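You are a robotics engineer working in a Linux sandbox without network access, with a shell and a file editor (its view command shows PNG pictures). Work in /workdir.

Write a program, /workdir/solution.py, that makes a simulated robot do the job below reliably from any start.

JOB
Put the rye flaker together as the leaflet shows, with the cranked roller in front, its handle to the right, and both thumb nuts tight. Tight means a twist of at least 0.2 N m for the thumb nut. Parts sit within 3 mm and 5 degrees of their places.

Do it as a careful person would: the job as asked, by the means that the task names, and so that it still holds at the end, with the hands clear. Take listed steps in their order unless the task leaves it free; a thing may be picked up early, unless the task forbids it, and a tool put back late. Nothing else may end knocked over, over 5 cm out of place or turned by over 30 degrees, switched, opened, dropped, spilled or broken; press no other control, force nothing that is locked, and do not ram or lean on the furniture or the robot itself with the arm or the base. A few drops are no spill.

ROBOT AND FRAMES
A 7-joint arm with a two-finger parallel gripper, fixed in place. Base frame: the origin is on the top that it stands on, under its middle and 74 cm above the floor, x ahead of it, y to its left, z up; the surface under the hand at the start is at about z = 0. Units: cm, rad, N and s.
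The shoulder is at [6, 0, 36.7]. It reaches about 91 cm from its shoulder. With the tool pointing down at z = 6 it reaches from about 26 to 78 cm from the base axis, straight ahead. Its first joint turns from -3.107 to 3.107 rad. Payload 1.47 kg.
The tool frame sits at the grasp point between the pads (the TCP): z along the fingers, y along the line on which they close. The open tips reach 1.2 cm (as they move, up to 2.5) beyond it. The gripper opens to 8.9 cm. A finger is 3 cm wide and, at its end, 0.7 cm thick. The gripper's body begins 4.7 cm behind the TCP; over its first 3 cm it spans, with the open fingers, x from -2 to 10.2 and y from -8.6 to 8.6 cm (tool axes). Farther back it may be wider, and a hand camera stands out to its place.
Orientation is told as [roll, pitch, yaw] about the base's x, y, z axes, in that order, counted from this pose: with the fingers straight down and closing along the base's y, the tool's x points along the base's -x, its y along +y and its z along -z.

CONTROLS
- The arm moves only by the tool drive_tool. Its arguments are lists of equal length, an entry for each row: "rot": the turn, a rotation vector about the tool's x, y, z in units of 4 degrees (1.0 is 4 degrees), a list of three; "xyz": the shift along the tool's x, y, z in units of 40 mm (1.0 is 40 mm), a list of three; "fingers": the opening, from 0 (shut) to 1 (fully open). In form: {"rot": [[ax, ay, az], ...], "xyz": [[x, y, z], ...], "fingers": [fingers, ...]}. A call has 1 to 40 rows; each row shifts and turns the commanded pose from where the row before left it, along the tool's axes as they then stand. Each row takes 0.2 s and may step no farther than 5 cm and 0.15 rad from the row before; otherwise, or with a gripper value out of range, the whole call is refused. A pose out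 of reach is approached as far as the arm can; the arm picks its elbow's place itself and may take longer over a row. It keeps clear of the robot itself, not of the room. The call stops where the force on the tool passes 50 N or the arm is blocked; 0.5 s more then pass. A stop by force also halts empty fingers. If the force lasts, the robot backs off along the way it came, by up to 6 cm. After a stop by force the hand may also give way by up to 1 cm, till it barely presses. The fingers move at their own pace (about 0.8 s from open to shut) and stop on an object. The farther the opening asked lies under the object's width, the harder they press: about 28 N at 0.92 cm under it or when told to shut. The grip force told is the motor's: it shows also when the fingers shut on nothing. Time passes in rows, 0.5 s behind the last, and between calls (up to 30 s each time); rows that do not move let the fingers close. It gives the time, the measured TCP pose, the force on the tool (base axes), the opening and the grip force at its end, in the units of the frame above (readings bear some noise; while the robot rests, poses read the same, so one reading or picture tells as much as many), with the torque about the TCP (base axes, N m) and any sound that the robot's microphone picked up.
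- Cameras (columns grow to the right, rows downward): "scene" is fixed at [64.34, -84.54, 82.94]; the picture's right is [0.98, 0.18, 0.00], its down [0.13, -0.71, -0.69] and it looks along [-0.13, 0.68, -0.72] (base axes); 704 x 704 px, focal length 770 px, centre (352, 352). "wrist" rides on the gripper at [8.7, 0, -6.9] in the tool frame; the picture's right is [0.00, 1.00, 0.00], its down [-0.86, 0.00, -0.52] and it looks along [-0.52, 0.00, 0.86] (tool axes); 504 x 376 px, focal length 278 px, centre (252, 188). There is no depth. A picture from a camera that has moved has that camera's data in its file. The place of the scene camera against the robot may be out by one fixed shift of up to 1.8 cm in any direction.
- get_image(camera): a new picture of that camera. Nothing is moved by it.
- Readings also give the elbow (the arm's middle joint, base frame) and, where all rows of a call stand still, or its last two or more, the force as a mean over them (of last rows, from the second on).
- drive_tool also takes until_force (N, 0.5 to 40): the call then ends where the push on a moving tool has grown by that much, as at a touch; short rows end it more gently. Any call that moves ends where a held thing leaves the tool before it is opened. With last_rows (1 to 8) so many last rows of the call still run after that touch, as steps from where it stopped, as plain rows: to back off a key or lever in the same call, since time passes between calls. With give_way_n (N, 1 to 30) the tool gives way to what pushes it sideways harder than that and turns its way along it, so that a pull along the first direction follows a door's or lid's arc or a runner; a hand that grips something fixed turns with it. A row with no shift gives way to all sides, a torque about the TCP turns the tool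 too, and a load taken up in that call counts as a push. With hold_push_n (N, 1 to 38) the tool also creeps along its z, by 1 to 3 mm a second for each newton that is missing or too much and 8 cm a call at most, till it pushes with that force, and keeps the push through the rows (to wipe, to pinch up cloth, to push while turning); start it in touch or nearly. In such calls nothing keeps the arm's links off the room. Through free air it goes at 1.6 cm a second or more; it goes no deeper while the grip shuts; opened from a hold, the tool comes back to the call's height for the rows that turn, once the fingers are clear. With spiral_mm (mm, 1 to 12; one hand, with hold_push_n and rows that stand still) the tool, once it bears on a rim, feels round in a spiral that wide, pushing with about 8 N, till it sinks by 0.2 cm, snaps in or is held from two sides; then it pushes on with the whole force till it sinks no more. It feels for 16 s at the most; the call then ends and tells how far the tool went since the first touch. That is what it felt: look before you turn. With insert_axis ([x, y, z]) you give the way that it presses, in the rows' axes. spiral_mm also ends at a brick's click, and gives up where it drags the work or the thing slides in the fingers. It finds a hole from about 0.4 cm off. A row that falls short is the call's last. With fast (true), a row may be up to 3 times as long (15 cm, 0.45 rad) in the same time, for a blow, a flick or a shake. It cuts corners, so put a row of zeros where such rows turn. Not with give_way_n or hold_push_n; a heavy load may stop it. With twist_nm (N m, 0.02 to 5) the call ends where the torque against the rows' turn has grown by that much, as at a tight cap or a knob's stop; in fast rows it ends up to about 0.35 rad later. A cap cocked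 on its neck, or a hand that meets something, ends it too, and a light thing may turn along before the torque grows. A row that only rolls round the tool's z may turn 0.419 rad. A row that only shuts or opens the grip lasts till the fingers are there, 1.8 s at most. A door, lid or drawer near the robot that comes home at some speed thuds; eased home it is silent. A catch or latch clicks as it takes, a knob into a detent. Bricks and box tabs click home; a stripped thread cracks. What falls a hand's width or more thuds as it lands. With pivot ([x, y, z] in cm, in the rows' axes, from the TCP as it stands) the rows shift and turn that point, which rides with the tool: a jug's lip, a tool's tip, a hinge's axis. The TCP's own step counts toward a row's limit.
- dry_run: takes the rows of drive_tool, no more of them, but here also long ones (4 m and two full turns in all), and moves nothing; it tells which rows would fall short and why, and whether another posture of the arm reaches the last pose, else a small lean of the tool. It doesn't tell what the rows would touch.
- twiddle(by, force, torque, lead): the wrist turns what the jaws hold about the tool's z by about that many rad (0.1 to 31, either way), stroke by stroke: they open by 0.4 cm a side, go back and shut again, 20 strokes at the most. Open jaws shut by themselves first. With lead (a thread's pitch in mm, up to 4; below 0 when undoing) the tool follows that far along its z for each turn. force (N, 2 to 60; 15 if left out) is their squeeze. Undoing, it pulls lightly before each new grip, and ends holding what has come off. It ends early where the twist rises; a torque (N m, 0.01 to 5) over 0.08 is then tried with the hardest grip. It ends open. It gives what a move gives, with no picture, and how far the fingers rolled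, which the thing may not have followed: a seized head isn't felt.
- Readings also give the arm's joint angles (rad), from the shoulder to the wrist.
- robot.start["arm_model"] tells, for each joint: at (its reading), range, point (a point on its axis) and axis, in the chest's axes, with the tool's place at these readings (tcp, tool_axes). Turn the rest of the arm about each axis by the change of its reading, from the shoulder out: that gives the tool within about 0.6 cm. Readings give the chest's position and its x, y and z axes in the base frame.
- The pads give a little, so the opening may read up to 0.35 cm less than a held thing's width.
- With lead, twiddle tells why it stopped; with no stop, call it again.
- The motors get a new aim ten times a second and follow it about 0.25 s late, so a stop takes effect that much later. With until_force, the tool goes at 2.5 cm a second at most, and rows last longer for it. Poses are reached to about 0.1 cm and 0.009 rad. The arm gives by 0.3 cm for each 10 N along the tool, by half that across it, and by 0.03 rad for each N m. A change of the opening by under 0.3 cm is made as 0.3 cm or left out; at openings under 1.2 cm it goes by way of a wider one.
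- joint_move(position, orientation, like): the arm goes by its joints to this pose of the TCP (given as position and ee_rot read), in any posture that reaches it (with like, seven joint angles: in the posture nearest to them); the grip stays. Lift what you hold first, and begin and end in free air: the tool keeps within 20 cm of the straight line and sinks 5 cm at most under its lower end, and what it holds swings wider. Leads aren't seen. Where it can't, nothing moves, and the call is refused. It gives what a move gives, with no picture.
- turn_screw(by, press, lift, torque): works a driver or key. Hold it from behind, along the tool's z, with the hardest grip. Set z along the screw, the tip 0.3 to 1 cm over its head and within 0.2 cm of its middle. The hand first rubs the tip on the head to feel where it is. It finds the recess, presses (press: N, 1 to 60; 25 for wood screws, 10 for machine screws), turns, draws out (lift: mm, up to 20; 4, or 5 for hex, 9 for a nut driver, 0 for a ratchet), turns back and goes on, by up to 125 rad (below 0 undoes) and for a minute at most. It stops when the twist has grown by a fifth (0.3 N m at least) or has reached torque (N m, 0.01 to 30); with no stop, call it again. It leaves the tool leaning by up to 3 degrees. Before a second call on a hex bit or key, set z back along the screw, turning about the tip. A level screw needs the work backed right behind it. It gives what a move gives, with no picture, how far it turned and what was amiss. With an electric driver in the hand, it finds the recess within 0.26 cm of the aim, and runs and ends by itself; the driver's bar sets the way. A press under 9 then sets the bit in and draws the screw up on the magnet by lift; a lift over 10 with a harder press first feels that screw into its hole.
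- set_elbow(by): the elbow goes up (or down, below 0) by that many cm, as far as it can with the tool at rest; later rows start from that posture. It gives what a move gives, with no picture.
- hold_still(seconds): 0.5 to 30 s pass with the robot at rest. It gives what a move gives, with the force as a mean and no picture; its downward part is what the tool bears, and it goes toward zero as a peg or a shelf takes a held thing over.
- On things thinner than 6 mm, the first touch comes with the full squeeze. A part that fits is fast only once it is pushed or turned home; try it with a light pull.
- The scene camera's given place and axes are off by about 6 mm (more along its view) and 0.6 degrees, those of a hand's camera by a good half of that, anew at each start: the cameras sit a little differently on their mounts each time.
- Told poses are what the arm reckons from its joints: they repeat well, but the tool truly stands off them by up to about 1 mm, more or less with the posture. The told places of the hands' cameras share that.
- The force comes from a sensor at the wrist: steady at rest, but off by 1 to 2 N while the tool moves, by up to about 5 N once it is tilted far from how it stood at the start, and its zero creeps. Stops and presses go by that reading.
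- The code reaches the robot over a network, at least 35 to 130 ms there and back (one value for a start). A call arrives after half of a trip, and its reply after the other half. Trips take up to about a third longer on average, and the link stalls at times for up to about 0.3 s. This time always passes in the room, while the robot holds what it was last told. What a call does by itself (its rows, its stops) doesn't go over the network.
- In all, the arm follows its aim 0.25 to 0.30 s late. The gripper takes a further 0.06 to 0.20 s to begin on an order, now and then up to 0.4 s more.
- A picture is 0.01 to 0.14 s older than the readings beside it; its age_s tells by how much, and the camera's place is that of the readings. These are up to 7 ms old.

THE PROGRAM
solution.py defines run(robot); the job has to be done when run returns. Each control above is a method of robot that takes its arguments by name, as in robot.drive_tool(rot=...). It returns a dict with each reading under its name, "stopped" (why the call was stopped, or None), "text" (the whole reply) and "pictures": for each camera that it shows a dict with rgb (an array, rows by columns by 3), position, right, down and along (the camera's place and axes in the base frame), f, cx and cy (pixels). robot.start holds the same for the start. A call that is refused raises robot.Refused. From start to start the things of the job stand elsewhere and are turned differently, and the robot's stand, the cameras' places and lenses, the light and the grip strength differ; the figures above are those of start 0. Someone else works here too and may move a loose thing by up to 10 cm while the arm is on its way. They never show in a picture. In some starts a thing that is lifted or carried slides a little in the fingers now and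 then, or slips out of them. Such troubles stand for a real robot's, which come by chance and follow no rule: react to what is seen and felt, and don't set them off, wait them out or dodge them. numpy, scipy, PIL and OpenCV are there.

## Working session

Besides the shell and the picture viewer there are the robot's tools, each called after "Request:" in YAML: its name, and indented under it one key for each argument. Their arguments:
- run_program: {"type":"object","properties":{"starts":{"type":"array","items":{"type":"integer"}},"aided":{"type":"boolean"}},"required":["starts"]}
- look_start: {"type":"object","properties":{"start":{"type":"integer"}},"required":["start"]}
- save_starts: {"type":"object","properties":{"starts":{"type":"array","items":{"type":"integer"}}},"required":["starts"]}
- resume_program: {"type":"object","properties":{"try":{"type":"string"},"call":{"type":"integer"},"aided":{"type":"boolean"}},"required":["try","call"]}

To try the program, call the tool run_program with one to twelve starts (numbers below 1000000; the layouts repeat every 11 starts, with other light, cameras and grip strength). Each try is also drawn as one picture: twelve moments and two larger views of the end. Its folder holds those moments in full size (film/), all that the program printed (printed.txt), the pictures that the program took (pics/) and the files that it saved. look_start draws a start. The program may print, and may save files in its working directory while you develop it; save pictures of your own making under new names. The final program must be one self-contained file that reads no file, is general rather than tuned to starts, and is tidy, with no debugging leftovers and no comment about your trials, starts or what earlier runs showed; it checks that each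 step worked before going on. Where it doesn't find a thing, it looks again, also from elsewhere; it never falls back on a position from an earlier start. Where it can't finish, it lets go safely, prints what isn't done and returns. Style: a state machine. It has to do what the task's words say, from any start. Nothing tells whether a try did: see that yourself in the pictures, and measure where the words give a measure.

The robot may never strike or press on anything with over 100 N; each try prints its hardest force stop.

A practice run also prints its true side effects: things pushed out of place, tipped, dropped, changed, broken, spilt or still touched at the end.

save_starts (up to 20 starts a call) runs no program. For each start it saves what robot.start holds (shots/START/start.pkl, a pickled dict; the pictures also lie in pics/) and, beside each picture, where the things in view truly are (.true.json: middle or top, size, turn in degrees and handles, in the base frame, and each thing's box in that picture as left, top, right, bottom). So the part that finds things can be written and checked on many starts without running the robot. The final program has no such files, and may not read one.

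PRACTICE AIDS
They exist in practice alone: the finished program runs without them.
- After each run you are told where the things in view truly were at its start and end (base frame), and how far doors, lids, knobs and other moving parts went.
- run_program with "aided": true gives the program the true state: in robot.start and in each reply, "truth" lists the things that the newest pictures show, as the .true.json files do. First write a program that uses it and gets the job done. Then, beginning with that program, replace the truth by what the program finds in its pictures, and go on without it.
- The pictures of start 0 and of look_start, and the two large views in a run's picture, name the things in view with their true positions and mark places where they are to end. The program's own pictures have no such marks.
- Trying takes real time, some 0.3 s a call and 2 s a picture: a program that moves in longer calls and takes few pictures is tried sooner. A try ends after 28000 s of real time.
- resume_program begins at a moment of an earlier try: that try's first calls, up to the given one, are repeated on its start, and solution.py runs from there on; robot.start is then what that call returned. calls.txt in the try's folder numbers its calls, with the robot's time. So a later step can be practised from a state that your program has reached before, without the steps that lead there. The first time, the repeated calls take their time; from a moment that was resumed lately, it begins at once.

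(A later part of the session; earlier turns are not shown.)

```bash
cd /workdir && cat src/a_head.py src/b_geom.py src/c_parts.py
```

```text
"""Put the rye flaker together as its leaflet shows.

Lengths are in cm, angles in rad, forces in N. A pose is a 4 x 4 matrix in the base frame.
The parts are found by their colours and measured by fitting their edges in the hand camera's
pictures. A state machine (class Job) takes them through the leaflet's steps.
"""
import collections
import contextlib
import copy
import functools
import heapq
import itertools

import cv2
import numpy as np
from scipy import ndimage
from scipy.spatial import ConvexHull
from scipy.spatial.transform import Rotation

PI = np.pi
UP = np.array([0.0, 0.0, 1.0])


# ---------------------------------------------------------------- poses and shapes

def pose(at=(0, 0, 0), turn=None):
    T = np.eye(4)
    T[:3, 3] = at
    if turn is not None:
        T[:3, :3] = turn
    return T


def turned(vector):
    """The rotation matrix of a rotation vector."""
    return cv2.Rodrigues(np.asarray(vector, float))[0]


def turn_vector(R):
    return Rotation.from_matrix(R).as_rotvec()


def spin(axis, angle):
    """A pose that is only turned, about x, y or z (axis 0, 1 or 2)."""
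    return pose(turn=turned(np.eye(3)[axis] * angle))


def upright(x, y, yaw, z=0.0):
    return pose((x, y, z)) @ spin(2, yaw)


def inverse(T):
    return pose(-T[:3, :3].T @ T[:3, 3], T[:3, :3].T)


def placed(T, points):
    return np.asarray(points, float) @ T[:3, :3].T + T[:3, 3]


def shifted(T, by):
    return pose(T[:3, 3] + by, T[:3, :3])


def yaw_of(T):
    return np.arctan2(T[1, 0], T[0, 0])


def wrap(angle):
    return (angle + PI) % (2 * PI) - PI


def gap(A, B):
    """Distance and angle between two poses."""
    return np.linalg.norm(A[:3, 3] - B[:3, 3]), np.linalg.norm(turn_vector(A[:3, :3].T @ B[:3, :3]))


class Solid:
    """A convex body: its corners, the planes of its faces and the lines that show in a picture."""

    def __init__(self, corners, lines=(), rings=(), tube=None):
        self.corners = np.array(corners, float)
        self.planes = np.unique(np.round(ConvexHull(self.corners).equations, 5), axis=0)
        self.lines, self.rings, self.tube = list(lines), list(rings), tube


def loft(lower, upper):
    """The solid between two polygons."""
    lower, upper = np.array(lower, float), np.array(upper, float)
    lines = list(zip(lower, upper))
    for rim in (lower, upper):
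        lines += zip(rim, np.roll(rim, 1, 0))
    return Solid(np.vstack([lower, upper]), lines)


def oblong(xs, ys, z):
    return [(xs[0], ys[0], z), (xs[1], ys[0], z), (xs[1], ys[1], z), (xs[0], ys[1], z)]


def span(size):
    return (-size, size) if np.isscalar(size) else size


def box(xs, ys, zs):
    """A box; a single number stands for that far to both sides."""
    xs, ys, zs = span(xs), span(ys), span(zs)
    return loft(oblong(xs, ys, zs[0]), oblong(xs, ys, zs[1]))


def circle(centre, axis, radius, count):
    """Points on a circle, and its tangents there."""
    u = np.cross(axis, np.eye(3)[np.argmin(np.abs(axis))])
    u /= np.linalg.norm(u)
    v = np.cross(axis, u)
    a = (np.arange(count)[:, None] + 0.5) * 2 * PI / count
    return centre + radius * (np.cos(a) * u + np.sin(a) * v), np.cos(a) * v - np.sin(a) * u


def rod(start, end, radius):
    start, end = np.array(start, float), np.array(end, float)
    axis = (end - start) / np.linalg.norm(end - start)
    corners = np.vstack([circle(c, axis, radius, 12)[0] for c in (start, end)])
    return Solid(corners, rings=[(c, axis, radius) for c in (start, end)], tube=(start, end, radius))


def walls(outer, inner, zs):
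    """Four walls round an oblong hole; outer and inner are half sizes."""
    return ([box((s * inner[0], s * outer[0]), outer[1], zs) for s in (-1, 1)]
            + [box(inner[0], (s * inner[1], s * outer[1]), zs) for s in (-1, 1)])


class Shape:
    """A union of convex solids, with points along the edges that can be seen on it."""

    def __init__(self, solids, rings=(), step=0.25):
        self.solids = solids
        self.planes = np.vstack([s.planes for s in solids])
        self.first_plane = np.cumsum([0] + [len(s.planes) for s in solids[:-1]])
        self.corners = np.vstack([s.corners for s in solids])
        self.low, self.high = self.corners.min(0), self.corners.max(0)
        self.middle = (self.low + self.high) / 2
        self.radius = np.linalg.norm(self.corners - self.middle, axis=1).max()
        self.step = step
        points, tangents = [], []
        for a, b in (line for s in solids for line in s.lines):
            length = np.linalg.norm(b - a)
            count = max(1, int(length / step))
            points.append(a + (b - a) * (np.arange(count)[:, None] + 0.5) / count)
            tangents.append(np.tile((b - a) / length, (count, 1)))
        self.points, self.tangents = np.zeros((0, 3)), np.zeros((0, 3))
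        if points:
            points, tangents = np.vstack(points), np.vstack(tangents)
            keep = self.is_edge(points, tangents)
            self.points, self.tangents = points[keep], tangents[keep]
        for centre, axis, radius in list(rings) + [r for s in solids for r in s.rings]:
            points, tangents = circle(np.array(centre), np.array(axis), radius, max(16, int(2 * PI * radius / step)))
            self.points, self.tangents = np.vstack([self.points, points]), np.vstack([self.tangents, tangents])
        tubes = [np.linspace(s.corners[:12], s.corners[12:], 6).reshape(-1, 3) for s in solids if s.tube]
        self.probes = np.vstack([self.corners, self.points] + tubes)

    def filling(self):
        """Points all through its body."""
        points = np.random.default_rng(0).uniform(self.low, self.high, (3000, 3))
        return points[self.distance(points) < 0][:80]

    def distance(self, points):
        """Roughly how far points lie outside (below 0: inside)."""
        heights = points @ self.planes[:, :3].T + self.planes[:, 3]
        return np.maximum.reduceat(heights, self.first_plane, axis=1).min(1)

    def nearest(self, points, most):
        """The least distance of these points, if it is under `most`."""
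        points = points[np.all((points > self.low - most) & (points < self.high + most), axis=1)]
        return min(most, self.distance(points).min()) if len(points) else most

    def is_edge(self, points, tangents):
        """False where solids meet flush, or inside."""
        u = np.cross(tangents, np.eye(3)[np.argmin(np.abs(tangents), axis=1)])
        u /= np.linalg.norm(u, axis=1, keepdims=True)
        v = np.cross(tangents, u)
        angles = (np.arange(16) + 0.5) * PI / 8
        inside = sum(self.distance(points + 0.02 * (np.cos(a) * u + np.sin(a) * v)) < 1e-4 for a in angles)
        return (inside != 8) & (inside != 16)

    def edges(self, eye):
        """Edge points and tangents, with the outlines of the round solids as the eye has them."""
        points, tangents = [self.points], [self.tangents]
        for start, end, radius in (s.tube for s in self.solids if s.tube):
            length = np.linalg.norm(end - start)
            axis = (end - start) / length
            out = eye - start - axis * ((eye - start) @ axis)
            far = np.linalg.norm(out)
            if far > 1.2 * radius:
                count = max(2, int(length / self.step))
                along = start + (end - start) * (np.arange(count)[:, None] + 0.5) / count
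                aside = np.cross(axis, out / far) * np.sqrt(1 - (radius / far) ** 2)
                for s in (-1, 1):
                    points.append(along + radius * (s * aside + out * radius / far ** 2))
                    tangents.append(np.tile(axis, (count, 1)))
        return np.vstack(points), np.vstack(tangents)

    def crossing(self, eye, points, grown=0.0):
        """Where the rays from the eye (0) through the points (1) first enter the shape; inf if never."""
        rate = (points - eye) @ self.planes[:, :3].T
        height = self.planes[:, :3] @ eye + self.planes[:, 3] - grown
        t = -height / np.where(np.abs(rate) < 1e-9, 1e-9, rate)
        enter = np.maximum.reduceat(np.where(rate <= -1e-9, t, 0.0), self.first_plane, axis=1)
        leave = np.minimum.reduceat(np.where(rate <= -1e-9, np.inf, t), self.first_plane, axis=1)
        return np.where(enter < leave, enter, np.inf).min(1)


def apart(shape, T, other, U, most):
    """The room between two placed shapes, if it is under `most`."""
    if np.linalg.norm(placed(T, shape.middle) - placed(U, other.middle)) > shape.radius + other.radius + most:
        return most
    into = inverse(U) @ T
    return shape.nearest(placed(inverse(into), other.probes), other.nearest(placed(into, shape.probes), most))


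# ---------------------------------------------------------------- the things of the job
# The frame's axes: origin on the table between its cheeks, x to its right, -y to its front.

SIDES = (-1, 1)
FLOOR, SILL, POST_TOP, PLATE_TOP, STUD_TOP = 1.3, 6.0, 11.6, 12.4, 13.8
STUD = np.array([4.5, 5.1])
THREAD_START = 0.56  # how high over its seat a nut meets the thread
NUT_PITCH = 0.8  # mm
TIGHT, MOST_TWIST = 0.22, 0.32  # N m


def frame_shape():
    solids = [box(6.0, (-11.5, 7.0), (0, FLOOR)), box(3.6, (5.5, 6.0), (FLOOR, 3.95))]
    posts = (SILL, POST_TOP)
    for a in SIDES:
        rail = [(a * 2.87, -5.1), (a * 3.3, -6.0), (a * 3.6, -6.0), (a * 3.6, 5.5), (a * 2.87, 5.5)]
        solids += [box((a * 3.6, a * 5.2), 6.0, (FLOOR, SILL)),
                   loft([p + (FLOOR,) for p in rail], [p + (2.45,) for p in rail]),
                   rod((*(a * STUD), POST_TOP), (*(a * STUD), STUD_TOP), 0.24)]
        for b in SIDES:
            solids += [box((a * 3.6, a * 4.05), (b * 3.6, b * 4.0), posts),
                       box((a * 4.75, a * 5.2), (b * 3.6, b * 4.0), posts),
                       box((a * 4.0, a * 5.2), (b * 4.0, b * 6.0), posts),
                       box((a * 3.6, a * 4.0), (b * 4.0, b * 4.75), posts),
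                       box((a * 3.6, a * 4.0), (b * 5.25, b * 6.0), posts)]
    return Shape(solids)


def catcher_shape():
    """Its edges are rounded: only its foot, its knob and the outline of its rim show sharply."""
    sides = [((s * 2.69, -4.9), (s * 2.69, 4.9)) for s in SIDES] + [((-2.2, s * 5.39), (2.2, s * 5.39)) for s in SIDES]
    soft = [rod((*a, 3.29), (*b, 3.29), 0.11) for a, b in sides] + walls((2.78, 5.48), (2.6, 5.3), (0.3, 3.29))
    foot = Solid(box(2.69, 5.39, (0, 0.3)).corners, [np.array([(*a, 0), (*b, 0)]) for a, b in sides])
    knob = [rod((0, -5.5, 1.8), (0, -6.5, 1.8), 0.47), rod((0, -6.5, 1.8), (0, -7.45, 1.8), 0.87)]
    return Shape([Solid(solid.corners, tube=solid.tube) for solid in soft] + [foot] + knob)


def tongues(height):
    return [box(0.3, (s * 3.55, s * 3.95), (0, height)) for s in SIDES]


def bearing_shape():
    horns = [box(0.8, (s * 2.6, s * 3.55), (2.0, 3.0)) for s in SIDES]
    return Shape([box(0.8, 3.55, (0, 2.0)), box(0.8, 1.5, (2.0, 3.0))] + horns + tongues(3.0), step=0.15)


def roller_shape(cranked):
    solids = [rod((-r, 0, 0), (r, 0, 0), radius) for r, radius in ((1.5, 2.0), (3.5, 0.8))]
    solids.append(rod((-5.6, 0, 0), (6.8 if cranked else 5.6, 0, 0), 0.5))
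    if cranked:
        solids += [box((6.8, 7.2), 0.72, (-6.55, 0.7)), rod((7.2, 0, -5.85), (11.5, 0, -5.85), 0.85)]
    return Shape(solids, step=0.2)


def plate_shape():
    holes = [((*(s * STUD), 0.8), UP, 0.33) for s in SIDES]
    return Shape(walls((5.4, 6.2), (1.2, 1.9), (0, 0.8)) + walls((1.95, 2.65), (1.6, 2.3), (0.8, 2.2)), holes)


def hopper_shape():
    flare = loft(oblong(span(1.5), span(2.2), 1.7), oblong(span(2.77), span(4.57), 4.95))
    return Shape([box(1.5, 2.2, (0, 1.7)), flare] + walls((2.77, 4.57), (2.67, 4.47), (4.95, 7.2)))


def rest_shape():
    solids = [box(5.6, 6.2, (0, 0.7))] + [box((s * 3.8, s * 5.0), 5.5, (0.7, 7.25)) for s in SIDES]
    for s, k, j in itertools.product(SIDES, repeat=3):
        solids.append(box((s * 3.8, s * 5.0), (k * 3.85 + j * 0.58, k * 3.85 + j * 1.2), (7.25, 7.95)))
    return Shape(solids)


def holder_shape():
    rails = [box(5.0, (k * 2.75 + j * 0.27, k * 2.75 + j * 1.07), (0.5, 2.1)) for k in SIDES for j in SIDES]
    return Shape([box(5.0, 4.5, (0, 0.5))] + rails)


def leaflet_shape():
    """A leaning sheet on a foot; the origin is the middle of its lower edge and it faces -y."""
    side = [(0, 0), (19.3, 0), (15.1, 26.5)]
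    corners = [(s * 21.0, y, z) for s in SIDES for y, z in side]
    rim = np.array([(-21.0, 0, 0), (21.0, 0, 0), (21.0, 15.1, 26.5), (-21.0, 15.1, 26.5)])
    return Shape([Solid(corners, zip(rim, np.roll(rim, 1, 0)))], step=0.6)


SHAPES = {
    "frame": frame_shape(),
    "catcher": catcher_shape(),
    "bearing": bearing_shape(),
    "cranked roller": roller_shape(True),
    "plain roller": roller_shape(False),
    "keeper": Shape([box(0.8, 3.55, (0, 2.5))] + tongues(2.5), step=0.15),
    "panel": Shape([box(3.95, 0.2, (0, 5.6))], step=0.15),
    "plate": plate_shape(),
    "nut": Shape([rod((0, 0, 0.4), (0, 0, 1.6), 1.3), rod((0, 0, 0), (0, 0, 0.4), 0.75)],
                 [((0, 0, z), UP, 0.36) for z in (0, 1.6)], step=0.1),
    "hopper": hopper_shape(),
    "rest": rest_shape(),
    "holder": holder_shape(),
    "leaflet": leaflet_shape(),
}

COLOURS = {"frame": "wood", "rest": "wood", "holder": "wood", "leaflet": "pale", "catcher": "pale",
           "bearing": "bronze", "cranked roller": "pale", "plain roller": "pale", "keeper": "black",
           "panel": "green", "plate": "pale", "nut": "bronze", "hopper": "copper"}

# A spot of another colour that tells which way round a thing is.
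MARKS = {"catcher": ("blue", (0, -7.0, 1.8)), "cranked roller": ("red", (9.4, 0, -5.85))}

# In how many turns about its z a thing looks the same.
TURNS = dict.fromkeys(SHAPES, 2) | {"frame": 1, "leaflet": 1, "catcher": 1, "cranked roller": 1, "nut": 12}

# What a carrier holds at the start, and its slots.
CARRIED = {"rest": (("cranked roller", "plain roller"), [(0, s * 3.85, 7.8) for s in SIDES]),
           "holder": (("panel", "panel"), [(0, s * 2.75, 0.5) for s in SIDES])}
CARRIER = {kind: carrier for carrier, (kinds, _) in CARRIED.items() for kind in kinds}

# The other ways in which a part may come to lie: turned about its x or y by so many degrees, and
# how many times it has to be taken and turned from there till it is upright.
TIPPED = {"catcher": [(0, -90, 1), (1, 90, 2), (1, -90, 2), (1, 180, 2)],
          "bearing": [(1, 90, 1), (1, 180, 2)], "keeper": [(1, 90, 1)], "panel": [(0, 90, 1)],
          "cranked roller": [(0, 78.7, 1), (0, -78.7, 1)], "nut": [(1, 38, 1), (1, 90, 1), (1, 180, 2)],
          "hopper": [(1, 75.6, 1), (0, 64.4, 1), (0, 180, 2)]}


def resting(kind, turn):
    """The pose of a thing that rests on the table with this turn, its middle over the origin."""
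    x, y, _ = placed(turn, SHAPES[kind].middle)
    return shifted(turn, (-x, -y, -placed(turn, SHAPES[kind].corners)[:, 2].min()))


def ranked_lies(kind):
    return [(turns, resting(kind, spin(axis, np.radians(angle))))
            for axis, angle, turns in [(0, 0, 0)] + TIPPED.get(kind, [])]


def lies(kind):
    """The ways in which a thing can lie on the bare table."""
    return [lie for _, lie in ranked_lies(kind)[kind in ("cranked roller", "panel"):]]


def better_lies(kind, T):
    """The lies that are nearer to upright than the pose T is, and after them the one that it has."""
    if CARRIER.get(kind) == "rest":
        return [resting(kind, roll_of(kind, T))]
    ranked = ranked_lies(kind)
    ranked += [(turns, lie @ spin(2, PI)) for turns, lie in ranked if TURNS[kind] > 1 and abs(lie[2, 2]) < 0.9]
    rank, own = max(ranked, key=lambda way: way[1][2, :3] @ T[2, :3])
    return [lie for turns, lie in ranked if turns < rank] + [own]


def roll_of(kind, T):
    """How far a roller is turned about its axle: it is gripped and seated with its crank as it is."""
    return spin(0, np.arctan2(T[2, 1], T[2, 2]) * (CARRIER.get(kind) == "rest"))


def right_way_up(kind, T):
    """Of the poses in which a thing looks as at T, the most upright."""
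    if kind == "plain roller":
        return T @ inverse(roll_of(kind, T))
    if kind in ("keeper", "panel") and T[2, 2] < 0:
        return T @ pose(2 * SHAPES[kind].middle) @ spin(0, PI)
    return T


# The leaflet's steps in their order: a part, its seat in the frame's axes, and how high over
# the seat it first meets its guides.
Step = collections.namedtuple("Step", "kind seat entry")
STEPS = ([Step("catcher", (0, 0, FLOOR), 1.2)]
         + [Step("bearing", (s * 4.4, 0, SILL), 5.6) for s in SIDES]
         + [Step("cranked roller", (0, -2.05, 8.5), 1.4), Step("plain roller", (0, 2.05, 8.5), 1.4)]
         + [Step("keeper", (s * 4.4, 0, 9.0), 2.6) for s in SIDES]
         + [Step("panel", (0, s * 5.0, SILL), 5.6) for s in SIDES]
         + [Step("plate", (0, 0, POST_TOP), 2.2)]
         + [Step("nut", (*(s * STUD), PLATE_TOP), 1.4) for s in SIDES]
         + [Step("hopper", (0, 0, PLATE_TOP), 1.4)])

# Ways to pinch a part, in its own axes: the line on which the fingers close, the point between the
# pads, the width there, the lowest height for the tips on the upright part, how far the tips reach
# past the point, and how much less this way is liked.
Pinch = collections.namedtuple("Pinch", "closing point width low past cost", defaults=(1.2, 0.0))
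ALONG_X, ALONG_Y, ALONG_Z = np.eye(3)
DRUM_ENDS = Pinch(ALONG_X, (0, 0, 0), 3.0, -9, past=-1.0, cost=0.3)
DRUM = Pinch(ALONG_Y, (0, 0, 0), 4.0, -1.4, past=1.4)
PINCHES = {
    "catcher": [Pinch(ALONG_X, (0, y, 1.7), 5.6, 0.7, cost=0.1 * abs(y + 2)) for y in (-3.8, -2, 0, 2, 3.8)]
    + [Pinch(ALONG_Y, (x, y, 2.4), width, 1.2, past=0.9, cost=2)
       for x in (-0.5, 0, 0.5) for y, width in ((5.4, 0.2), (-6.4, 2.2))]
    + [Pinch(ALONG_X, (s * 2.7, y, 2.2), 0.2, 1.0, cost=2) for s in SIDES for y in (-2, 0, 2)]
    + [Pinch(ALONG_Z, (s * 2.3, y, 1.7), 3.4, 0, cost=1) for s in SIDES for y in (-3.5, -1.5, 0.5)],
    "bearing": [Pinch(ALONG_X, (0, y, 1.5), 1.6, 0.8, cost=abs(y)) for y in (0, -1.5, 1.5)]
    + [Pinch(ALONG_Y, (0, 0, 1.5), 7.9, 0.4, cost=2), Pinch(ALONG_Z, (0, 0, 1.5), 3.0, 0, cost=1)],
    "cranked roller": [DRUM, DRUM_ENDS],
    "plain roller": [DRUM, DRUM_ENDS],
    "keeper": [Pinch(ALONG_X, (0, y, 1.25), 1.6, 0.7, cost=abs(y)) for y in (0, -1.5, 1.5)]
    + [Pinch(ALONG_Y, (0, 0, 1.25), 7.9, 0.3, cost=2)]
    + [Pinch(ALONG_Z, (0, y, 1.25), 2.5, 0, cost=1 + 0.3 * abs(y)) for y in (0, -2, 2)],
    "panel": [Pinch(ALONG_Y, (x, 0, 4.9), 0.4, 4.05, cost=abs(x)) for x in (0, -1.5, 1.5)]
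    + [Pinch(ALONG_X, (0, 0, 3.6), 7.9, 2.6, cost=2)]
    + [Pinch(ALONG_Z, (x, 0, 2.8), 5.6, 0, cost=1 + 0.3 * abs(x)) for x in (0, -2, 2)],
    "plate": [Pinch(ALONG_X, (0, 0, 1.5), 3.9, 1.0), Pinch(ALONG_Y, (0, 0, 1.5), 5.3, 1.0, cost=0.1)],
    "nut": [Pinch(placed(spin(2, k * PI / 6), ALONG_X), (0, 0, 1.0), 2.6, 0.35) for k in range(6)],
    "hopper": [Pinch(ALONG_X, (0, y, 5.9), 5.54, 4.7, cost=0.5 * abs(y)) for y in (0, -2, 2)]
    + [Pinch(ALONG_Y, (0, s * 4.52, 6.3), 0.1, 5.3, cost=2) for s in SIDES]
    + [Pinch(ALONG_Y, (x, s * 4.52, 6.5), 0.1, 5.3, past=0.0, cost=3) for s in SIDES for x in (-1.2, -0.7, 0.7, 1.2)]
    + [Pinch(ALONG_X, (s * 2.72, y, 6.3), 0.1, 5.3, cost=2) for s in SIDES for y in (-2, 0, 2)]
    + [Pinch(ALONG_Y, (0, 0, 0.1), 4.4, 0, cost=3), Pinch(ALONG_X, (0, 0, 0.1), 3.0, 0, cost=3)],
}


@functools.lru_cache(maxsize=None)
def odd_pinches(kind):
    """The usual pinches, and others all over a part wherever two of its faces lie opposite."""
    shape, found = SHAPES[kind], list(PINCHES[kind])
    for normal in np.unique(np.round(shape.planes[:, :3], 4), axis=0):
        near, far = (eye + shape.crossing(eye, shape.filling)[:, None] * (shape.filling - eye)
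                     for eye in (1000 * normal, -1000 * normal))
        square = np.minimum(shape.distance(near + 0.1 * normal), shape.distance(far - 0.1 * normal)) > 0.097
        found += [Pinch(normal, (a + b) / 2, (a - b) @ normal, 0) for a, b in zip(near[square], far[square])]
    return [pinch for pinch in found if pinch.width < 8]


# ---------------------------------------------------------------- the robot's own shapes

FULL_OPEN = 8.88
FINGERS_DOWN = pose(turn=np.diag([-1.0, 1.0, -1.0]))
HAND_CAMERA = pose((8.66, 0, -6.91), np.array([[0, -0.856, -0.517], [1, 0, 0], [0, -0.517, 0.856]]))
STAND = Shape([box((-14.0, 13.7), (-13.0, 22.0), (6.5, 10.0)), rod((0, 0, 0), (0, 0, 6.5), 11.2),
               rod((6, 0, 10), (6, 0, 42), 6.5)], step=0.8)


def tip_reach(width):
    """How far the finger tips stand beyond the TCP at this opening."""
    return np.sqrt(5.5 ** 2 - (width / 2 - 0.85) ** 2) - 3.0


def slab(half_x, outline):
    return loft([(-half_x, y, z) for y, z in outline], [(half_x, y, z) for y, z in outline])


def body_shape():
    """The hand without its fingers, with the camera on its bracket."""
    camera = [(7.3, -7.9), (9.6, -6.6), (10.9, -8.7), (8.7, -10.1)]
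    bracket = [(3.3, -12.3), (3.3, -11.0), (8.0, -8.3), (8.5, -9.5)]
    solids = [loft(oblong(span(2.4), span(5.0), -4.7), oblong(span(3.8), span(5.0), -15.0)),
              box((-5.6, -2.9), 1.5, (-12.0, -8.3))]
    for half_y, outline in ((1.3, camera), (0.6, bracket)):
        solids.append(loft([(x, -half_y, z) for x, z in outline], [(x, half_y, z) for x, z in outline]))
    return Shape(solids, step=0.8)


BODY = body_shape()


@functools.lru_cache(maxsize=None)
def fingers_at(width):
    h, e = width / 2, tip_reach(width)
    knuckle = [(h + 0.5, e - 4.2), (h + 1.7, e - 4.1), (h + 5.1, e - 6.6), (h + 4.3, e - 8.8), (h + 0.5, e - 5.2)]
    link = [(h + 0.5, e - 4.2), (h + 1.6, e - 5.0), (2.6, -6.8), (1.4, -6.4)]
    solids = []
    for s in SIDES:
        solids += [box(1.55, (s * h, s * (h + 0.75)), (e - 4.2, e)),
                   box(0.95, (s * (h + 0.75), s * (h + 1.4)), (e - 4.2, e - 1.0)),
                   slab(1.3, [(s * y, z) for y, z in knuckle]),
                   slab(1.4, [(s * y, z) for y, z in link])]
    return Shape(solids, step=0.45)


def finger_shape(width):
    return fingers_at(round(float(np.clip(width, 0.1, FULL_OPEN)), 1))


def tool_pose(at, yaw, pitch=0.0, roll=0.0):
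    """Fingers down, turned by yaw; a pitch above 0 swings them toward the side of the camera."""
    return pose(at) @ spin(2, yaw) @ spin(0, roll) @ spin(1, pitch) @ FINGERS_DOWN
```

```bash
cd /workdir && cat src/d_vision.py
```

```text
# ---------------------------------------------------------------- pictures and edge fitting

# Ranges of warmth, greenness and brightness, each against the table's.
PAINTS = {
    "table": ((-0.14, 0.12), (-0.05, 0.05), (-0.9, 0.6)),
    "black": ((0.1, 0.58), (-0.1, 0.05), (-9, -0.1)),
    "pale": ((0.22, 0.64), (-0.08, 0.04), (-0.5, 9)),
    "wood": ((0.65, 1.35), (-0.02, 0.11), (-1.0, 9)),
    "bronze": ((0.5, 9), (0.085, 0.4), (-9, 9)),
    "green": ((0.1, 0.75), (0.12, 9), (-9, 9)),
    "copper": ((0.4, 9), (-9, -0.025), (-9, 9)),
    "red": ((0.3, 9), (-9, -0.07), (-9, 9)),
    "blue": ((-9, 0.12), (-9, -0.035), (-9, 9)),
}
GLARE = {"pale": (240, 225, 0), "bronze": (240, 225, 0), "copper": (240, 0, 0)}  # shine hides the colour from here on


class View:
    """A picture and its camera. mount (a pose) corrects the told place of a hand camera."""

    def __init__(self, picture, mount=None, blockers=()):
        self.rgb = np.asarray(picture["rgb"], np.uint8)
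        axes = np.array([picture["right"], picture["down"], picture["along"]], float).T
        self.told = pose(picture["position"], Rotation.from_matrix(axes).as_matrix())
        self.mount = np.eye(4) if mount is None else mount
        self.f = float(picture["f"])
        self.centre = np.array([picture["cx"], picture["cy"]], float) - 0.5
        self.size = np.array(self.rgb.shape[1::-1])
        self.blockers = list(blockers)
        root = np.sqrt(self.rgb.astype(np.float32) / 255)
        grey = root.mean(2, keepdims=True)
        colour = cv2.GaussianBlur(root - grey, (0, 0), 0.8)
        self.tones = cv2.GaussianBlur(grey, (0, 0), 0.5)[..., None] + 2.0 * colour

    @property
    def camera(self):
        return self.told @ self.mount

    @property
    def eye(self):
        return self.camera[:3, 3]

    def colours(self):
        logs = np.log(cv2.GaussianBlur(self.rgb.astype(np.float32), (0, 0), 0.7) + 8)
        colours = logs @ np.float32([[1, -1 / 2, 1 / 3], [0, 1, 1 / 3], [-1, -1 / 2, 1 / 3]])
        warmth = colours[..., 0]
        return colours - np.median(colours[warmth < np.percentile(warmth, 5) + 0.1], axis=0)

    def paint(self, name):
        low, high = np.array(PAINTS[name]).T
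        glare = np.all(self.rgb > GLARE.get(name, 255), axis=2)
        return (cv2.inRange(self.colours, low, high) > 0) | glare

    def table_points(self):
        """Places where the table's top shows."""
        patches = ndimage.label(ndimage.binary_opening(self.paint("table"), iterations=3))[0]
        large = np.bincount(patches.ravel()) > 1500
        large[0] = False
        return self.on_level(np.argwhere(large[patches][::4, ::4])[:, ::-1] * 4, 0)[:, :2]

    def uncovered(self, others):
        """The pixels that show neither the hand nor the others."""
        mask = np.zeros(self.rgb.shape[:2], np.uint8)
        for shape, T in self.blockers + list(others):
            for solid in shape.solids:
                corners = placed(T, solid.corners)
                if np.any((corners - self.eye) @ self.camera[:3, 2] > 1):
                    outline = cv2.convexHull(np.clip(self.project(corners), -1e4, 1e4).astype(np.int32))
                    cv2.fillConvexPoly(mask, outline, 1)
        mask[[0, -1]] = mask[:, [0, -1]] = 1
        return cv2.dilate(mask, np.ones((5, 5))) == 0

    def project(self, points):
        q = placed(inverse(self.camera), points)
        return self.centre + self.f * q[..., :2] / np.maximum(q[..., 2:], 1e-3)

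    def within(self, pixels, margin=0):
        return np.all((pixels >= margin) & (pixels <= self.size - 1 - margin), axis=-1)

    def rays(self, pixels):
        q = np.concatenate([(pixels - self.centre) / self.f, np.ones_like(pixels[..., :1])], -1)
        return q @ self.camera[:3, :3].T

    def on_level(self, pixels, z):
        rays = self.rays(np.asarray(pixels, float))
        return self.eye + rays * (z - self.eye[2]) / np.minimum(rays[..., 2:], -1e-3)

    def sees(self, points, others=(), grown=0.15):
        """Which points are in the picture and hidden neither by the hand nor by the others."""
        seen = self.within(self.project(points), 4)
        for shape, T in self.blockers + list(others):
            back = inverse(T)
            eye, local = placed(back, self.eye), placed(back, points)
            way = local - eye
            t = np.clip(way @ (shape.middle - eye) / np.sum(way * way, 1), 0, 1)
            near = seen & (np.linalg.norm(eye + t[:, None] * way - shape.middle, axis=1) < shape.radius + 0.5)
            if near.any():
                seen[near] = shape.crossing(eye, local[near], grown) >= 1
        return seen


def pick(image, pixels):
    """The image's values at places between its pixels."""
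    flat = pixels.reshape(-1, 2).astype(np.float32)
    count = len(flat)
    flat = np.vstack([flat, np.zeros((1024 - count % 1024, 2), np.float32)]).reshape(-1, 1024, 2)
    values = cv2.remap(image, flat, None, cv2.INTER_LINEAR, borderMode=cv2.BORDER_REPLICATE)
    return values.reshape((-1,) + image.shape[2:])[:count].reshape(pixels.shape[:-1] + image.shape[2:])


def visible_edges(shape, T, view, others=()):
    """The edge points (in the shape's own axes) that the view shows, with their tangents."""
    eye = placed(inverse(T), view.eye)
    points, tangents = shape.edges(eye)
    way = points - eye
    far = np.linalg.norm(way, axis=1)
    keep = np.abs(np.sum(way * tangents, 1)) < 0.94 * far
    keep &= view.within(view.project(placed(T, points)), 4)
    keep[keep] = shape.crossing(eye, points[keep], -0.004) >= 1 - 0.01 / far[keep]
    keep[keep] = view.sees(placed(T, points[keep]), others)
    return points[keep], tangents[keep]


def find_edges(view, points, tangents, reach):
    """Look across the expected edges. Gives their normals, where they are found, and how clearly."""
    pixels = view.project(points)
    along = view.project(points + 0.01 * tangents) - pixels
    along /= np.linalg.norm(along, axis=1, keepdims=True) + 1e-9
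    normals = along[:, ::-1] * (1, -1)
    steps = np.arange(-np.ceil(reach) - 1.5, np.ceil(reach) + 1.51, 0.5)
    grid = pixels[:, None] + steps[:, None] * normals[:, None]
    profile = sum(pick(view.tones, grid + k * along[:, None]) for k in (-1.2, 0, 1.2)) / 3
    slope = np.linalg.norm(profile[:, 2:] - profile[:, :-2], axis=2)
    before, here, after, steps = slope[:, :-2], slope[:, 1:-1], slope[:, 2:], steps[2:-2]
    merit = np.sqrt(here) * ((here >= before) & (here > after)) * np.exp(-(steps / reach) ** 2)
    rows, best = np.arange(len(points)), merit.argmax(1)
    b, h, a = before[rows, best], here[rows, best], after[rows, best]
    offset = steps[best] + np.clip(0.25 * (b - a) / (b - 2 * h + a - 1e-9), -0.25, 0.25)
    clear = np.clip((h - 0.015) / 0.05, 0, 1) * (merit[rows, best] > 0)
    return normals, pixels + offset[:, None] * normals, clear


DOUBTFUL, LIKELY, SURE = 0.42, 0.58, 0.74  # scores of a search

# How far a thing may be off, along and about x, y and z.
ON_TABLE = (3.0, 3.0, 0.02, 0.001, 0.001, 0.5)
ANYHOW = (1.0, 1.0, 0.5, 0.2, 0.2, 0.3)
IN_SLOT = (0.3, 0.05, 0.02, 0.001, 0.001, 0.005)
IN_SEAT = (0.2, 0.2, 0.2, 0.03, 0.03, 0.03)
IN_HAND = (0.3, 0.04, 0.1, 0.005, 0.04, 0.005)
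SAGGED = (0.001, 0.001, 0.3, 0.001, 0.001, 0.001)
SLIPPED = (0.3, 0.01, 0.5, 0.002, 0.1, 0.002)
MOUNT_PLAY = (0.3, 0.3, 0.3, 0.005, 0.005, 0.005)


def nudged(T, twist):
    return T @ pose(twist[:3], turned(twist[3:]))


def fit(shape, T, views, others=(), slack=0.6, play=ON_TABLE, about=None, calibrate=False):
    """Move a shape till its edges lie on those in the pictures.

    slack: how far from their places the edges are looked for at first.
    play: how far it may be off along and about the axes of the pose `about` (upright if left out).
    With calibrate the camera's mount is fitted too. Gives the pose and the share of edges found.
    """
    about = pose(T[:3, 3]) if about is None else about
    rest = inverse(about) @ T
    stiff = 1 / np.r_[play, MOUNT_PLAY if calibrate else np.full(6, 1e-6)] ** 2
    total, mount = np.zeros(12), views[0].mount
    start = mount.copy()
    for share in (1.0, 0.8, 0.55, 0.35, 0.2, 0.0):
        found = []
        for view in views:
            points, tangents = visible_edges(shape, T, view, others)
            if len(points):
                world = placed(T, points)
                reach = max(2.0, share * slack * view.f / np.linalg.norm(world.mean(0) - view.eye))
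                found.append((view, points, reach) + find_edges(view, world, tangents @ T[:3, :3].T, reach))
        if not found:
            return T, 0.0
        for _ in range(3):
            H, g = np.diag(stiff), -stiff * total
            for view, points, reach, normals, targets, clear in found:
                world = placed(T, points)
                q = placed(inverse(view.camera), world)
                miss = np.sum(normals * (targets - view.project(world)), 1)
                pull = np.c_[normals, -np.sum(normals * q[:, :2], 1) / q[:, 2]] * view.f / q[:, 2:]
                own = pull @ view.camera[:3, :3].T @ about[:3, :3]
                J = np.hstack([own, np.cross(placed(inverse(about), world), own), -pull, np.cross(pull, q)])
                weight = 0.25 * clear / (1 + (miss / max(0.6, 0.3 * reach)) ** 2)
                H += J.T @ (J * weight[:, None])
                g += J.T @ (weight * miss)
            total += np.linalg.solve(H, g)
            T = nudged(about, total[:6]) @ rest
            if calibrate:
                mount[:] = nudged(start, total[6:])
    return T, agreement(shape, T, views, others)


def tally(shape, T, views, others):
    """How many of a shape's edge points the pictures show in their place, and how many they should."""
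    hits = count = 0
    for view in views:
        points, tangents = visible_edges(shape, T, view, others)
        if len(points):
            world = placed(T, points)
            allowed = max(1.3, 0.07 * view.f / np.linalg.norm(world - view.eye, axis=1).mean())
            normals, targets, clear = find_edges(view, world, tangents @ T[:3, :3].T, 2 * allowed)
            miss = np.sum(normals * (targets - view.project(world)), 1)
            hits += np.sum(clear * np.exp(-(miss / allowed) ** 4))
            count += len(points)
    return hits, count


def agreement(shape, T, views, others=()):
    hits, count = tally(shape, T, views, others)
    return hits / max(count, 30)


def traced(shape, T, view, others):
    """A copy of a placed shape whose edges are the ones that this picture shows on it."""
    dx, dy = (cv2.Sobel(view.tones, -1, *order) for order in ((1, 0), (0, 1)))
    pixels = np.argwhere(cv2.Canny(np.int16(1000 * dx), np.int16(1000 * dy), 120, 200))[:, ::-1].astype(float)
    dx, dy = pick(dx, pixels), pick(dy, pixels)
    heading = np.arctan2(2 * np.sum(dx * dy, 1), np.sum(dx * dx - dy * dy, 1)) / 2
    tangents = np.c_[-np.sin(heading), np.cos(heading)] @ view.camera[:3, :2].T
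    _, pixels, clear = find_edges(view, view.eye + view.rays(pixels), tangents, 1.0)
    far = shape.crossing(placed(inverse(T), view.eye), placed(inverse(T), view.eye + view.rays(pixels)), 0.1)
    points = view.eye + view.rays(pixels) * np.minimum(far, 99.0)[:, None]
    good = np.isfinite(far) & (clear > 0.5) & view.sees(points, others)
    across, along = (np.flatnonzero(good & ((np.abs(np.sin(heading)) > 0.5) == way)) for way in (True, False))
    keep = np.r_[across, along[::len(along) // (len(across) + 1) + 1]]  # edges across the picture tell of a slide
    found = copy.copy(shape)
    found.solids, found.points, found.tangents = [], placed(inverse(T), points[keep]), tangents[keep] @ T[:3, :3]
    return found


def best_of(fits):
    return max(fits, key=lambda found: found[1])


def evidence(shape, T, views, others):
    """The edges that speak for a pose less those that speak against it."""
    hits, count = tally(shape, T, views, others)
    return 2 * hits - count


def likeliest(shape, fits, views, others):
    """The best of some fits; of those that are nearly as good, the one that accounts for most edges."""
    close = [found for found in fits if found[1] >= 0.85 * best_of(fits)[1]]
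    return max(close, key=lambda found: evidence(shape, found[0], views, others))


def painted(paint, points, views, others):
    """The share of these points, where they are in sight, that show a colour."""
    shown = np.concatenate([pick(np.float32(view.paint(paint)), view.project(points[view.sees(points, others)]))
                            for view in views])
    return shown.sum() / (len(shown) + 3)


def coloured(kind, T, views, others):
    return painted(COLOURS[kind], placed(T, SHAPES[kind].filling), views, others)


def mark_points(kind):
    return circle(np.array(MARKS[kind][1]), UP, 0.4, 12)[0]


def marked(kind, T, views, others):
    """Whether a thing's mark, if it has one, shows where this pose has it."""
    return kind not in MARKS or painted(MARKS[kind][0], placed(T, mark_points(kind)), views, others) > 0.25


def rim_up(T, views):
    """The catcher's outline is much the same upside down: its pose is turned over if its light rim shows on top."""
    over = T @ pose((0, 0, 3.4)) @ spin(1, PI)
    across = placed(over, [[(s * x, y, 3.4) for x in np.linspace(2.0, 3.0, 9)] for s in SIDES for y in range(-4, 5)])
    tones = np.vstack([pick(view.tones, view.project(across)).mean(2) for view in views])
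    return over if T[2, 2] < -0.7 and np.median(tones.max(1) - tones[:, 0]) > 0.04 else T


def fit_in_slot(shape, T, views, others):
    """Fit a part that sits in a slot, or has come down a little askew on it."""
    askew, score = fit(shape, T, views, others, 0.8, IN_SEAT, T)
    return best_of([fit(shape, T, views, others, 0.4, IN_SLOT, T), (askew, score - 0.12)])


def likeness(kind, T, views, others):
    """A score for a pose that counts both edges and colour, whatever lies round the thing."""
    return np.sqrt(agreement(SHAPES[kind], T, views, others) * coloured(kind, T, views, others))


class Search:
    """Looks for a kind of thing in some views: first by its colour and outline, then by its edges."""

    def __init__(self, kind, views, others=()):
        self.kind, self.shape, self.others = kind, SHAPES[kind], list(others)
        self.layers = {}
        for view in views:
            table = view.paint("table")
            own = 0.3 * ~table + 0.7 * view.paint(COLOURS[kind])
            mark = view.paint(MARKS[kind][0]) if kind in MARKS else table
            layers = np.dstack([np.ones_like(own), own, table, mark]) * view.uncovered(others)[..., None]
            self.layers[view] = layers.astype(np.float32)
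        self.rim = 0.5 + 0.1 * self.shape.radius
        points = np.random.default_rng(0).uniform(self.shape.low - self.rim, self.shape.high + self.rim, (6000, 3))
        outside = self.shape.distance(points) / self.rim
        self.inner, self.outer = points[outside < 0][:60], points[(outside > 0.4) & (outside < 1)][:200]

    def best_views(self, T):
        """The few views that show most of a thing at this pose."""
        shown = {view: pick(layers, view.project(placed(T, self.inner)))[:, 0].mean() ** 2
                 / np.linalg.norm(view.eye - T[:3, 3]) for view, layers in self.layers.items()}
        return sorted(shown, key=shown.get)[-4:]

    def shares(self, views, points_for, shifts):
        """For each shift, the shares of the points that show the thing's colour, the table and the mark."""
        total = np.full((len(shifts), 4), (4.0, 0, 0, 0))
        for view in views:
            total += pick(self.layers[view], view.project(points_for(view) + shifts[:, None])).sum(1)
        return (total[:, 1:] / total[:, :1]).T

    def match(self, views, T, shifts=np.zeros((1, 3))):
        """How well the thing's colour lies inside its outline and the table's round it."""
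        def around(view):
            missed = np.isinf(self.shape.crossing(placed(inverse(T), view.eye), self.outer, 0.3 * self.rim))
            return placed(T, self.outer[missed])

        score = self.shares(views, lambda view: placed(T, self.inner), shifts)[0]
        score *= 0.3 + 0.7 * self.shares(views, around, shifts)[1]
        if self.kind in MARKS:
            spot = placed(T, mark_points(self.kind))
            score *= 0.65 + 0.5 * self.shares(views, lambda view: spot, shifts)[2]
        return score

    def has_gone(self, T):
        """Whether the table shows where the thing should be."""
        return self.shares(self.layers, lambda view: placed(T, self.inner), np.zeros((1, 3)))[1, 0] > 0.65

    def settle(self, T, slack, play=ON_TABLE):
        """Fit the edges from this pose on; the score counts both edges and colour."""
        views = self.best_views(T)
        T, edges = fit(self.shape, T, views, self.others, slack, play)
        return T, np.sqrt(edges * self.match(views, T)[0])

    def likeliest(self, fits):
        return likeliest(self.shape, fits, self.best_views(best_of(fits)[0]), self.others)

    def near(self, at, lie):
        """The best pose near a place, lying in this way, and its score."""
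        steps = np.linspace(-1, 1, 11) * (0.5 + 0.45 * self.shape.radius)
        shifts = np.array([(x, y, 0) for x in steps for y in steps])
        turns = TURNS[self.kind] if abs(lie[2, 2]) > 0.9 else 1
        views, tried = self.best_views(pose(at) @ lie), []
        for yaw in np.arange(0, 2 * PI / turns, self.rim / self.shape.radius):
            T = upright(at[0], at[1], yaw) @ lie
            scores = self.match(views, T, shifts)
            tried.append((scores.max(), yaw, shifted(T, shifts[scores.argmax()])))
        tried.sort(key=lambda t: -t[0])
        best, yaws = (tried[0][2], 0.0), []
        for score, yaw, T in tried:
            fresh = all(abs(wrap((yaw - y) * turns)) / turns > 0.6 for y in yaws)
            if score > max(0.25, 0.7 * tried[0][0]) and fresh and len(yaws) < 4:
                yaws.append(yaw)
                best = best_of([best, self.settle(T, 0.8 * self.rim)])
        return best

    def among(self, cells, ways):
        """The best pose, lying in one of these ways, at the cells that have most of the thing's colour."""
        cloud = np.array([placed(spin(2, 2.4 * k) @ ways[k % len(ways)], p) for k, p in enumerate(self.inner[:24])])
        ring = circle(np.zeros(3), UP, self.shape.radius + 2, 12)[0]
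        votes = self.shares(self.layers, lambda view: cloud, cells)[0]
        votes *= np.minimum(0.3 + self.shares(self.layers, lambda view: ring, cells)[1], 1)
        best = (np.eye(4), 0.0)
        for _ in range(5):
            if best[1] > SURE or votes.max() < 0.25:
                break
            at = cells[votes.argmax()]
            best = best_of([best, self.likeliest([self.near(at, lie) for lie in ways])])
            votes[np.linalg.norm(cells - at, axis=1) < self.shape.radius] = 0
        return best


class Hunt:
    """Looks for a fallen thing that may lie on or against others, in any turn.

    Its colour in the views carves out a hull in space. Poses are bred to fit into that hull, and the
    best of them are fitted by their edges.
    """

    def __init__(self, kind, views, things):
        self.kind, self.shape, self.views = kind, SHAPES[kind], views
        self.others = [(thing.shape, thing.T) for thing in things]
        alike = [(thing.shape, thing.T) for thing in things
                 if COLOURS[kind] in (COLOURS[thing.kind], {"frame": "black"}.get(thing.kind))]
        self.own = [np.float32(np.maximum(view.paint(COLOURS[kind]) & view.uncovered(alike),
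                                          0.6 * (~view.paint("table") & view.uncovered(self.others))))
                    for view in views]
        self.rng = np.random.default_rng(0)

    def carve(self, masks, low, high, step):
        """For each cell of a box, the share of the views onto it in which it shows on the mask."""
        grid = np.stack(np.meshgrid(*(np.arange(a, b, step) for a, b in zip(low, high)), indexing="ij"), -1)
        points = grid.reshape(-1, 3)
        pixels = [view.project(points) for view in self.views]
        shown = np.array([pick(mask, at) * view.within(at) for mask, view, at in zip(masks, self.views, pixels)])
        some, hull = shown.sum(0) > 1.1, np.zeros(len(points))
        seen = np.array([view.sees(points[some], self.others, 0.0) for view in self.views])
        hull[some] = ((shown[:, some] * seen).sum(0) / (seen.sum(0) + 0.5)) ** 2
        return hull.reshape(grid.shape[:3])

    def places(self, cells):
        """The three places over these cells that have most of the thing's colour."""
        low, high = cells.min(0) + 0.5 * UP, cells.max(0) + 17 * UP
        hull = ndimage.gaussian_filter(self.carve(self.own, low, high, 1.0), 0.2 * self.shape.radius, mode="constant")
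        over = np.round(cells - low)[:, :2].astype(int).clip(0, np.array(hull.shape[:2]) - 1)
        columns = hull[over[:, 0], over[:, 1]]
        for _ in range(3):
            k, z = np.unravel_index(columns.argmax(), columns.shape)
            yield cells[k] + (z + 0.5) * UP
            columns[np.linalg.norm(cells - cells[k], axis=1) < self.shape.radius + 2] = 0

    def breed(self, at):
        """Poses near this place that lie low and fill the hull well, the best first."""
        shape, radius, rng, count = self.shape, self.shape.radius, self.rng, 300
        step, low, high = radius / 16, np.maximum(at - 1.8 * radius, (-MAP, -MAP, 0)), at + 1.8 * radius
        hull, pivot = self.carve(self.own, low, high, step), shape.filling.mean(0)
        shell = rng.uniform(shape.low - 4 * step, shape.high + 4 * step, (3000, 3))
        shell = shell[np.abs(shape.distance(shell) - 3 * step) < step][:80]
        terms = [(1.0, hull, np.vstack([shape.filling, rng.permutation(shape.probes)[:60]])), (-0.55, hull, shell)]
        if self.kind in MARKS:
            masks = [np.float32(view.paint(MARKS[self.kind][0])) for view in self.views]
            terms.append((0.4, self.carve(masks, low, high, step), mark_points(self.kind)))
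        turns, shifts = Rotation.random(count, random_state=0).as_matrix(), np.tile(at, (count, 1))
        for blur in (3.0, 2.0, 1.2, 0.7):
            soft = [(w, ndimage.gaussian_filter(cells, blur, mode="constant"), body) for w, cells, body in terms]
            merit = np.full(count, -np.inf)
            for attempt in range(50):
                size = (attempt > 0) * blur * rng.exponential(0.6, (count, 1))
                R = Rotation.from_rotvec(0.1 * size * rng.normal(size=(count, 3))).as_matrix() @ turns
                t = np.clip(shifts + step * size * rng.normal(size=(count, 3)), low, high)
                fill = -0.05 * t[:, 2] / radius
                for weight, cells, body in soft:
                    places = (R @ (body - pivot).T + (t - low)[..., None]) / step
                    fill += weight * ndimage.map_coordinates(cells, places.transpose(1, 0, 2), order=1).mean(1)
                better = fill > merit
                turns[better], shifts[better], merit[better] = R[better], t[better], fill[better]
        return [pose(shifts[k], turns[k]) @ pose(-pivot) for k in np.argsort(-merit)]

    def settle(self, T):
        for slack in (0.15 * self.shape.radius, 0.4):
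            T, _ = fit(self.shape, T, self.views, self.others, slack, ANYHOW, pose(placed(T, self.shape.middle)))
        return right_way_up(self.kind, T), likeness(self.kind, T, self.views, self.others)

    def near(self, at):
        """The best pose near a place, and its score."""
        starts, filling = [], self.shape.filling
        for T in self.breed(at):
            fresh = all(self.shape.distance(placed(inverse(U) @ T, filling)).max() > 0.1 * self.shape.radius
                        for U in starts)
            if fresh and len(starts) < 8:
                starts.append(T)
        return likeliest(self.shape, [self.settle(T) for T in starts], self.views, self.others)
```

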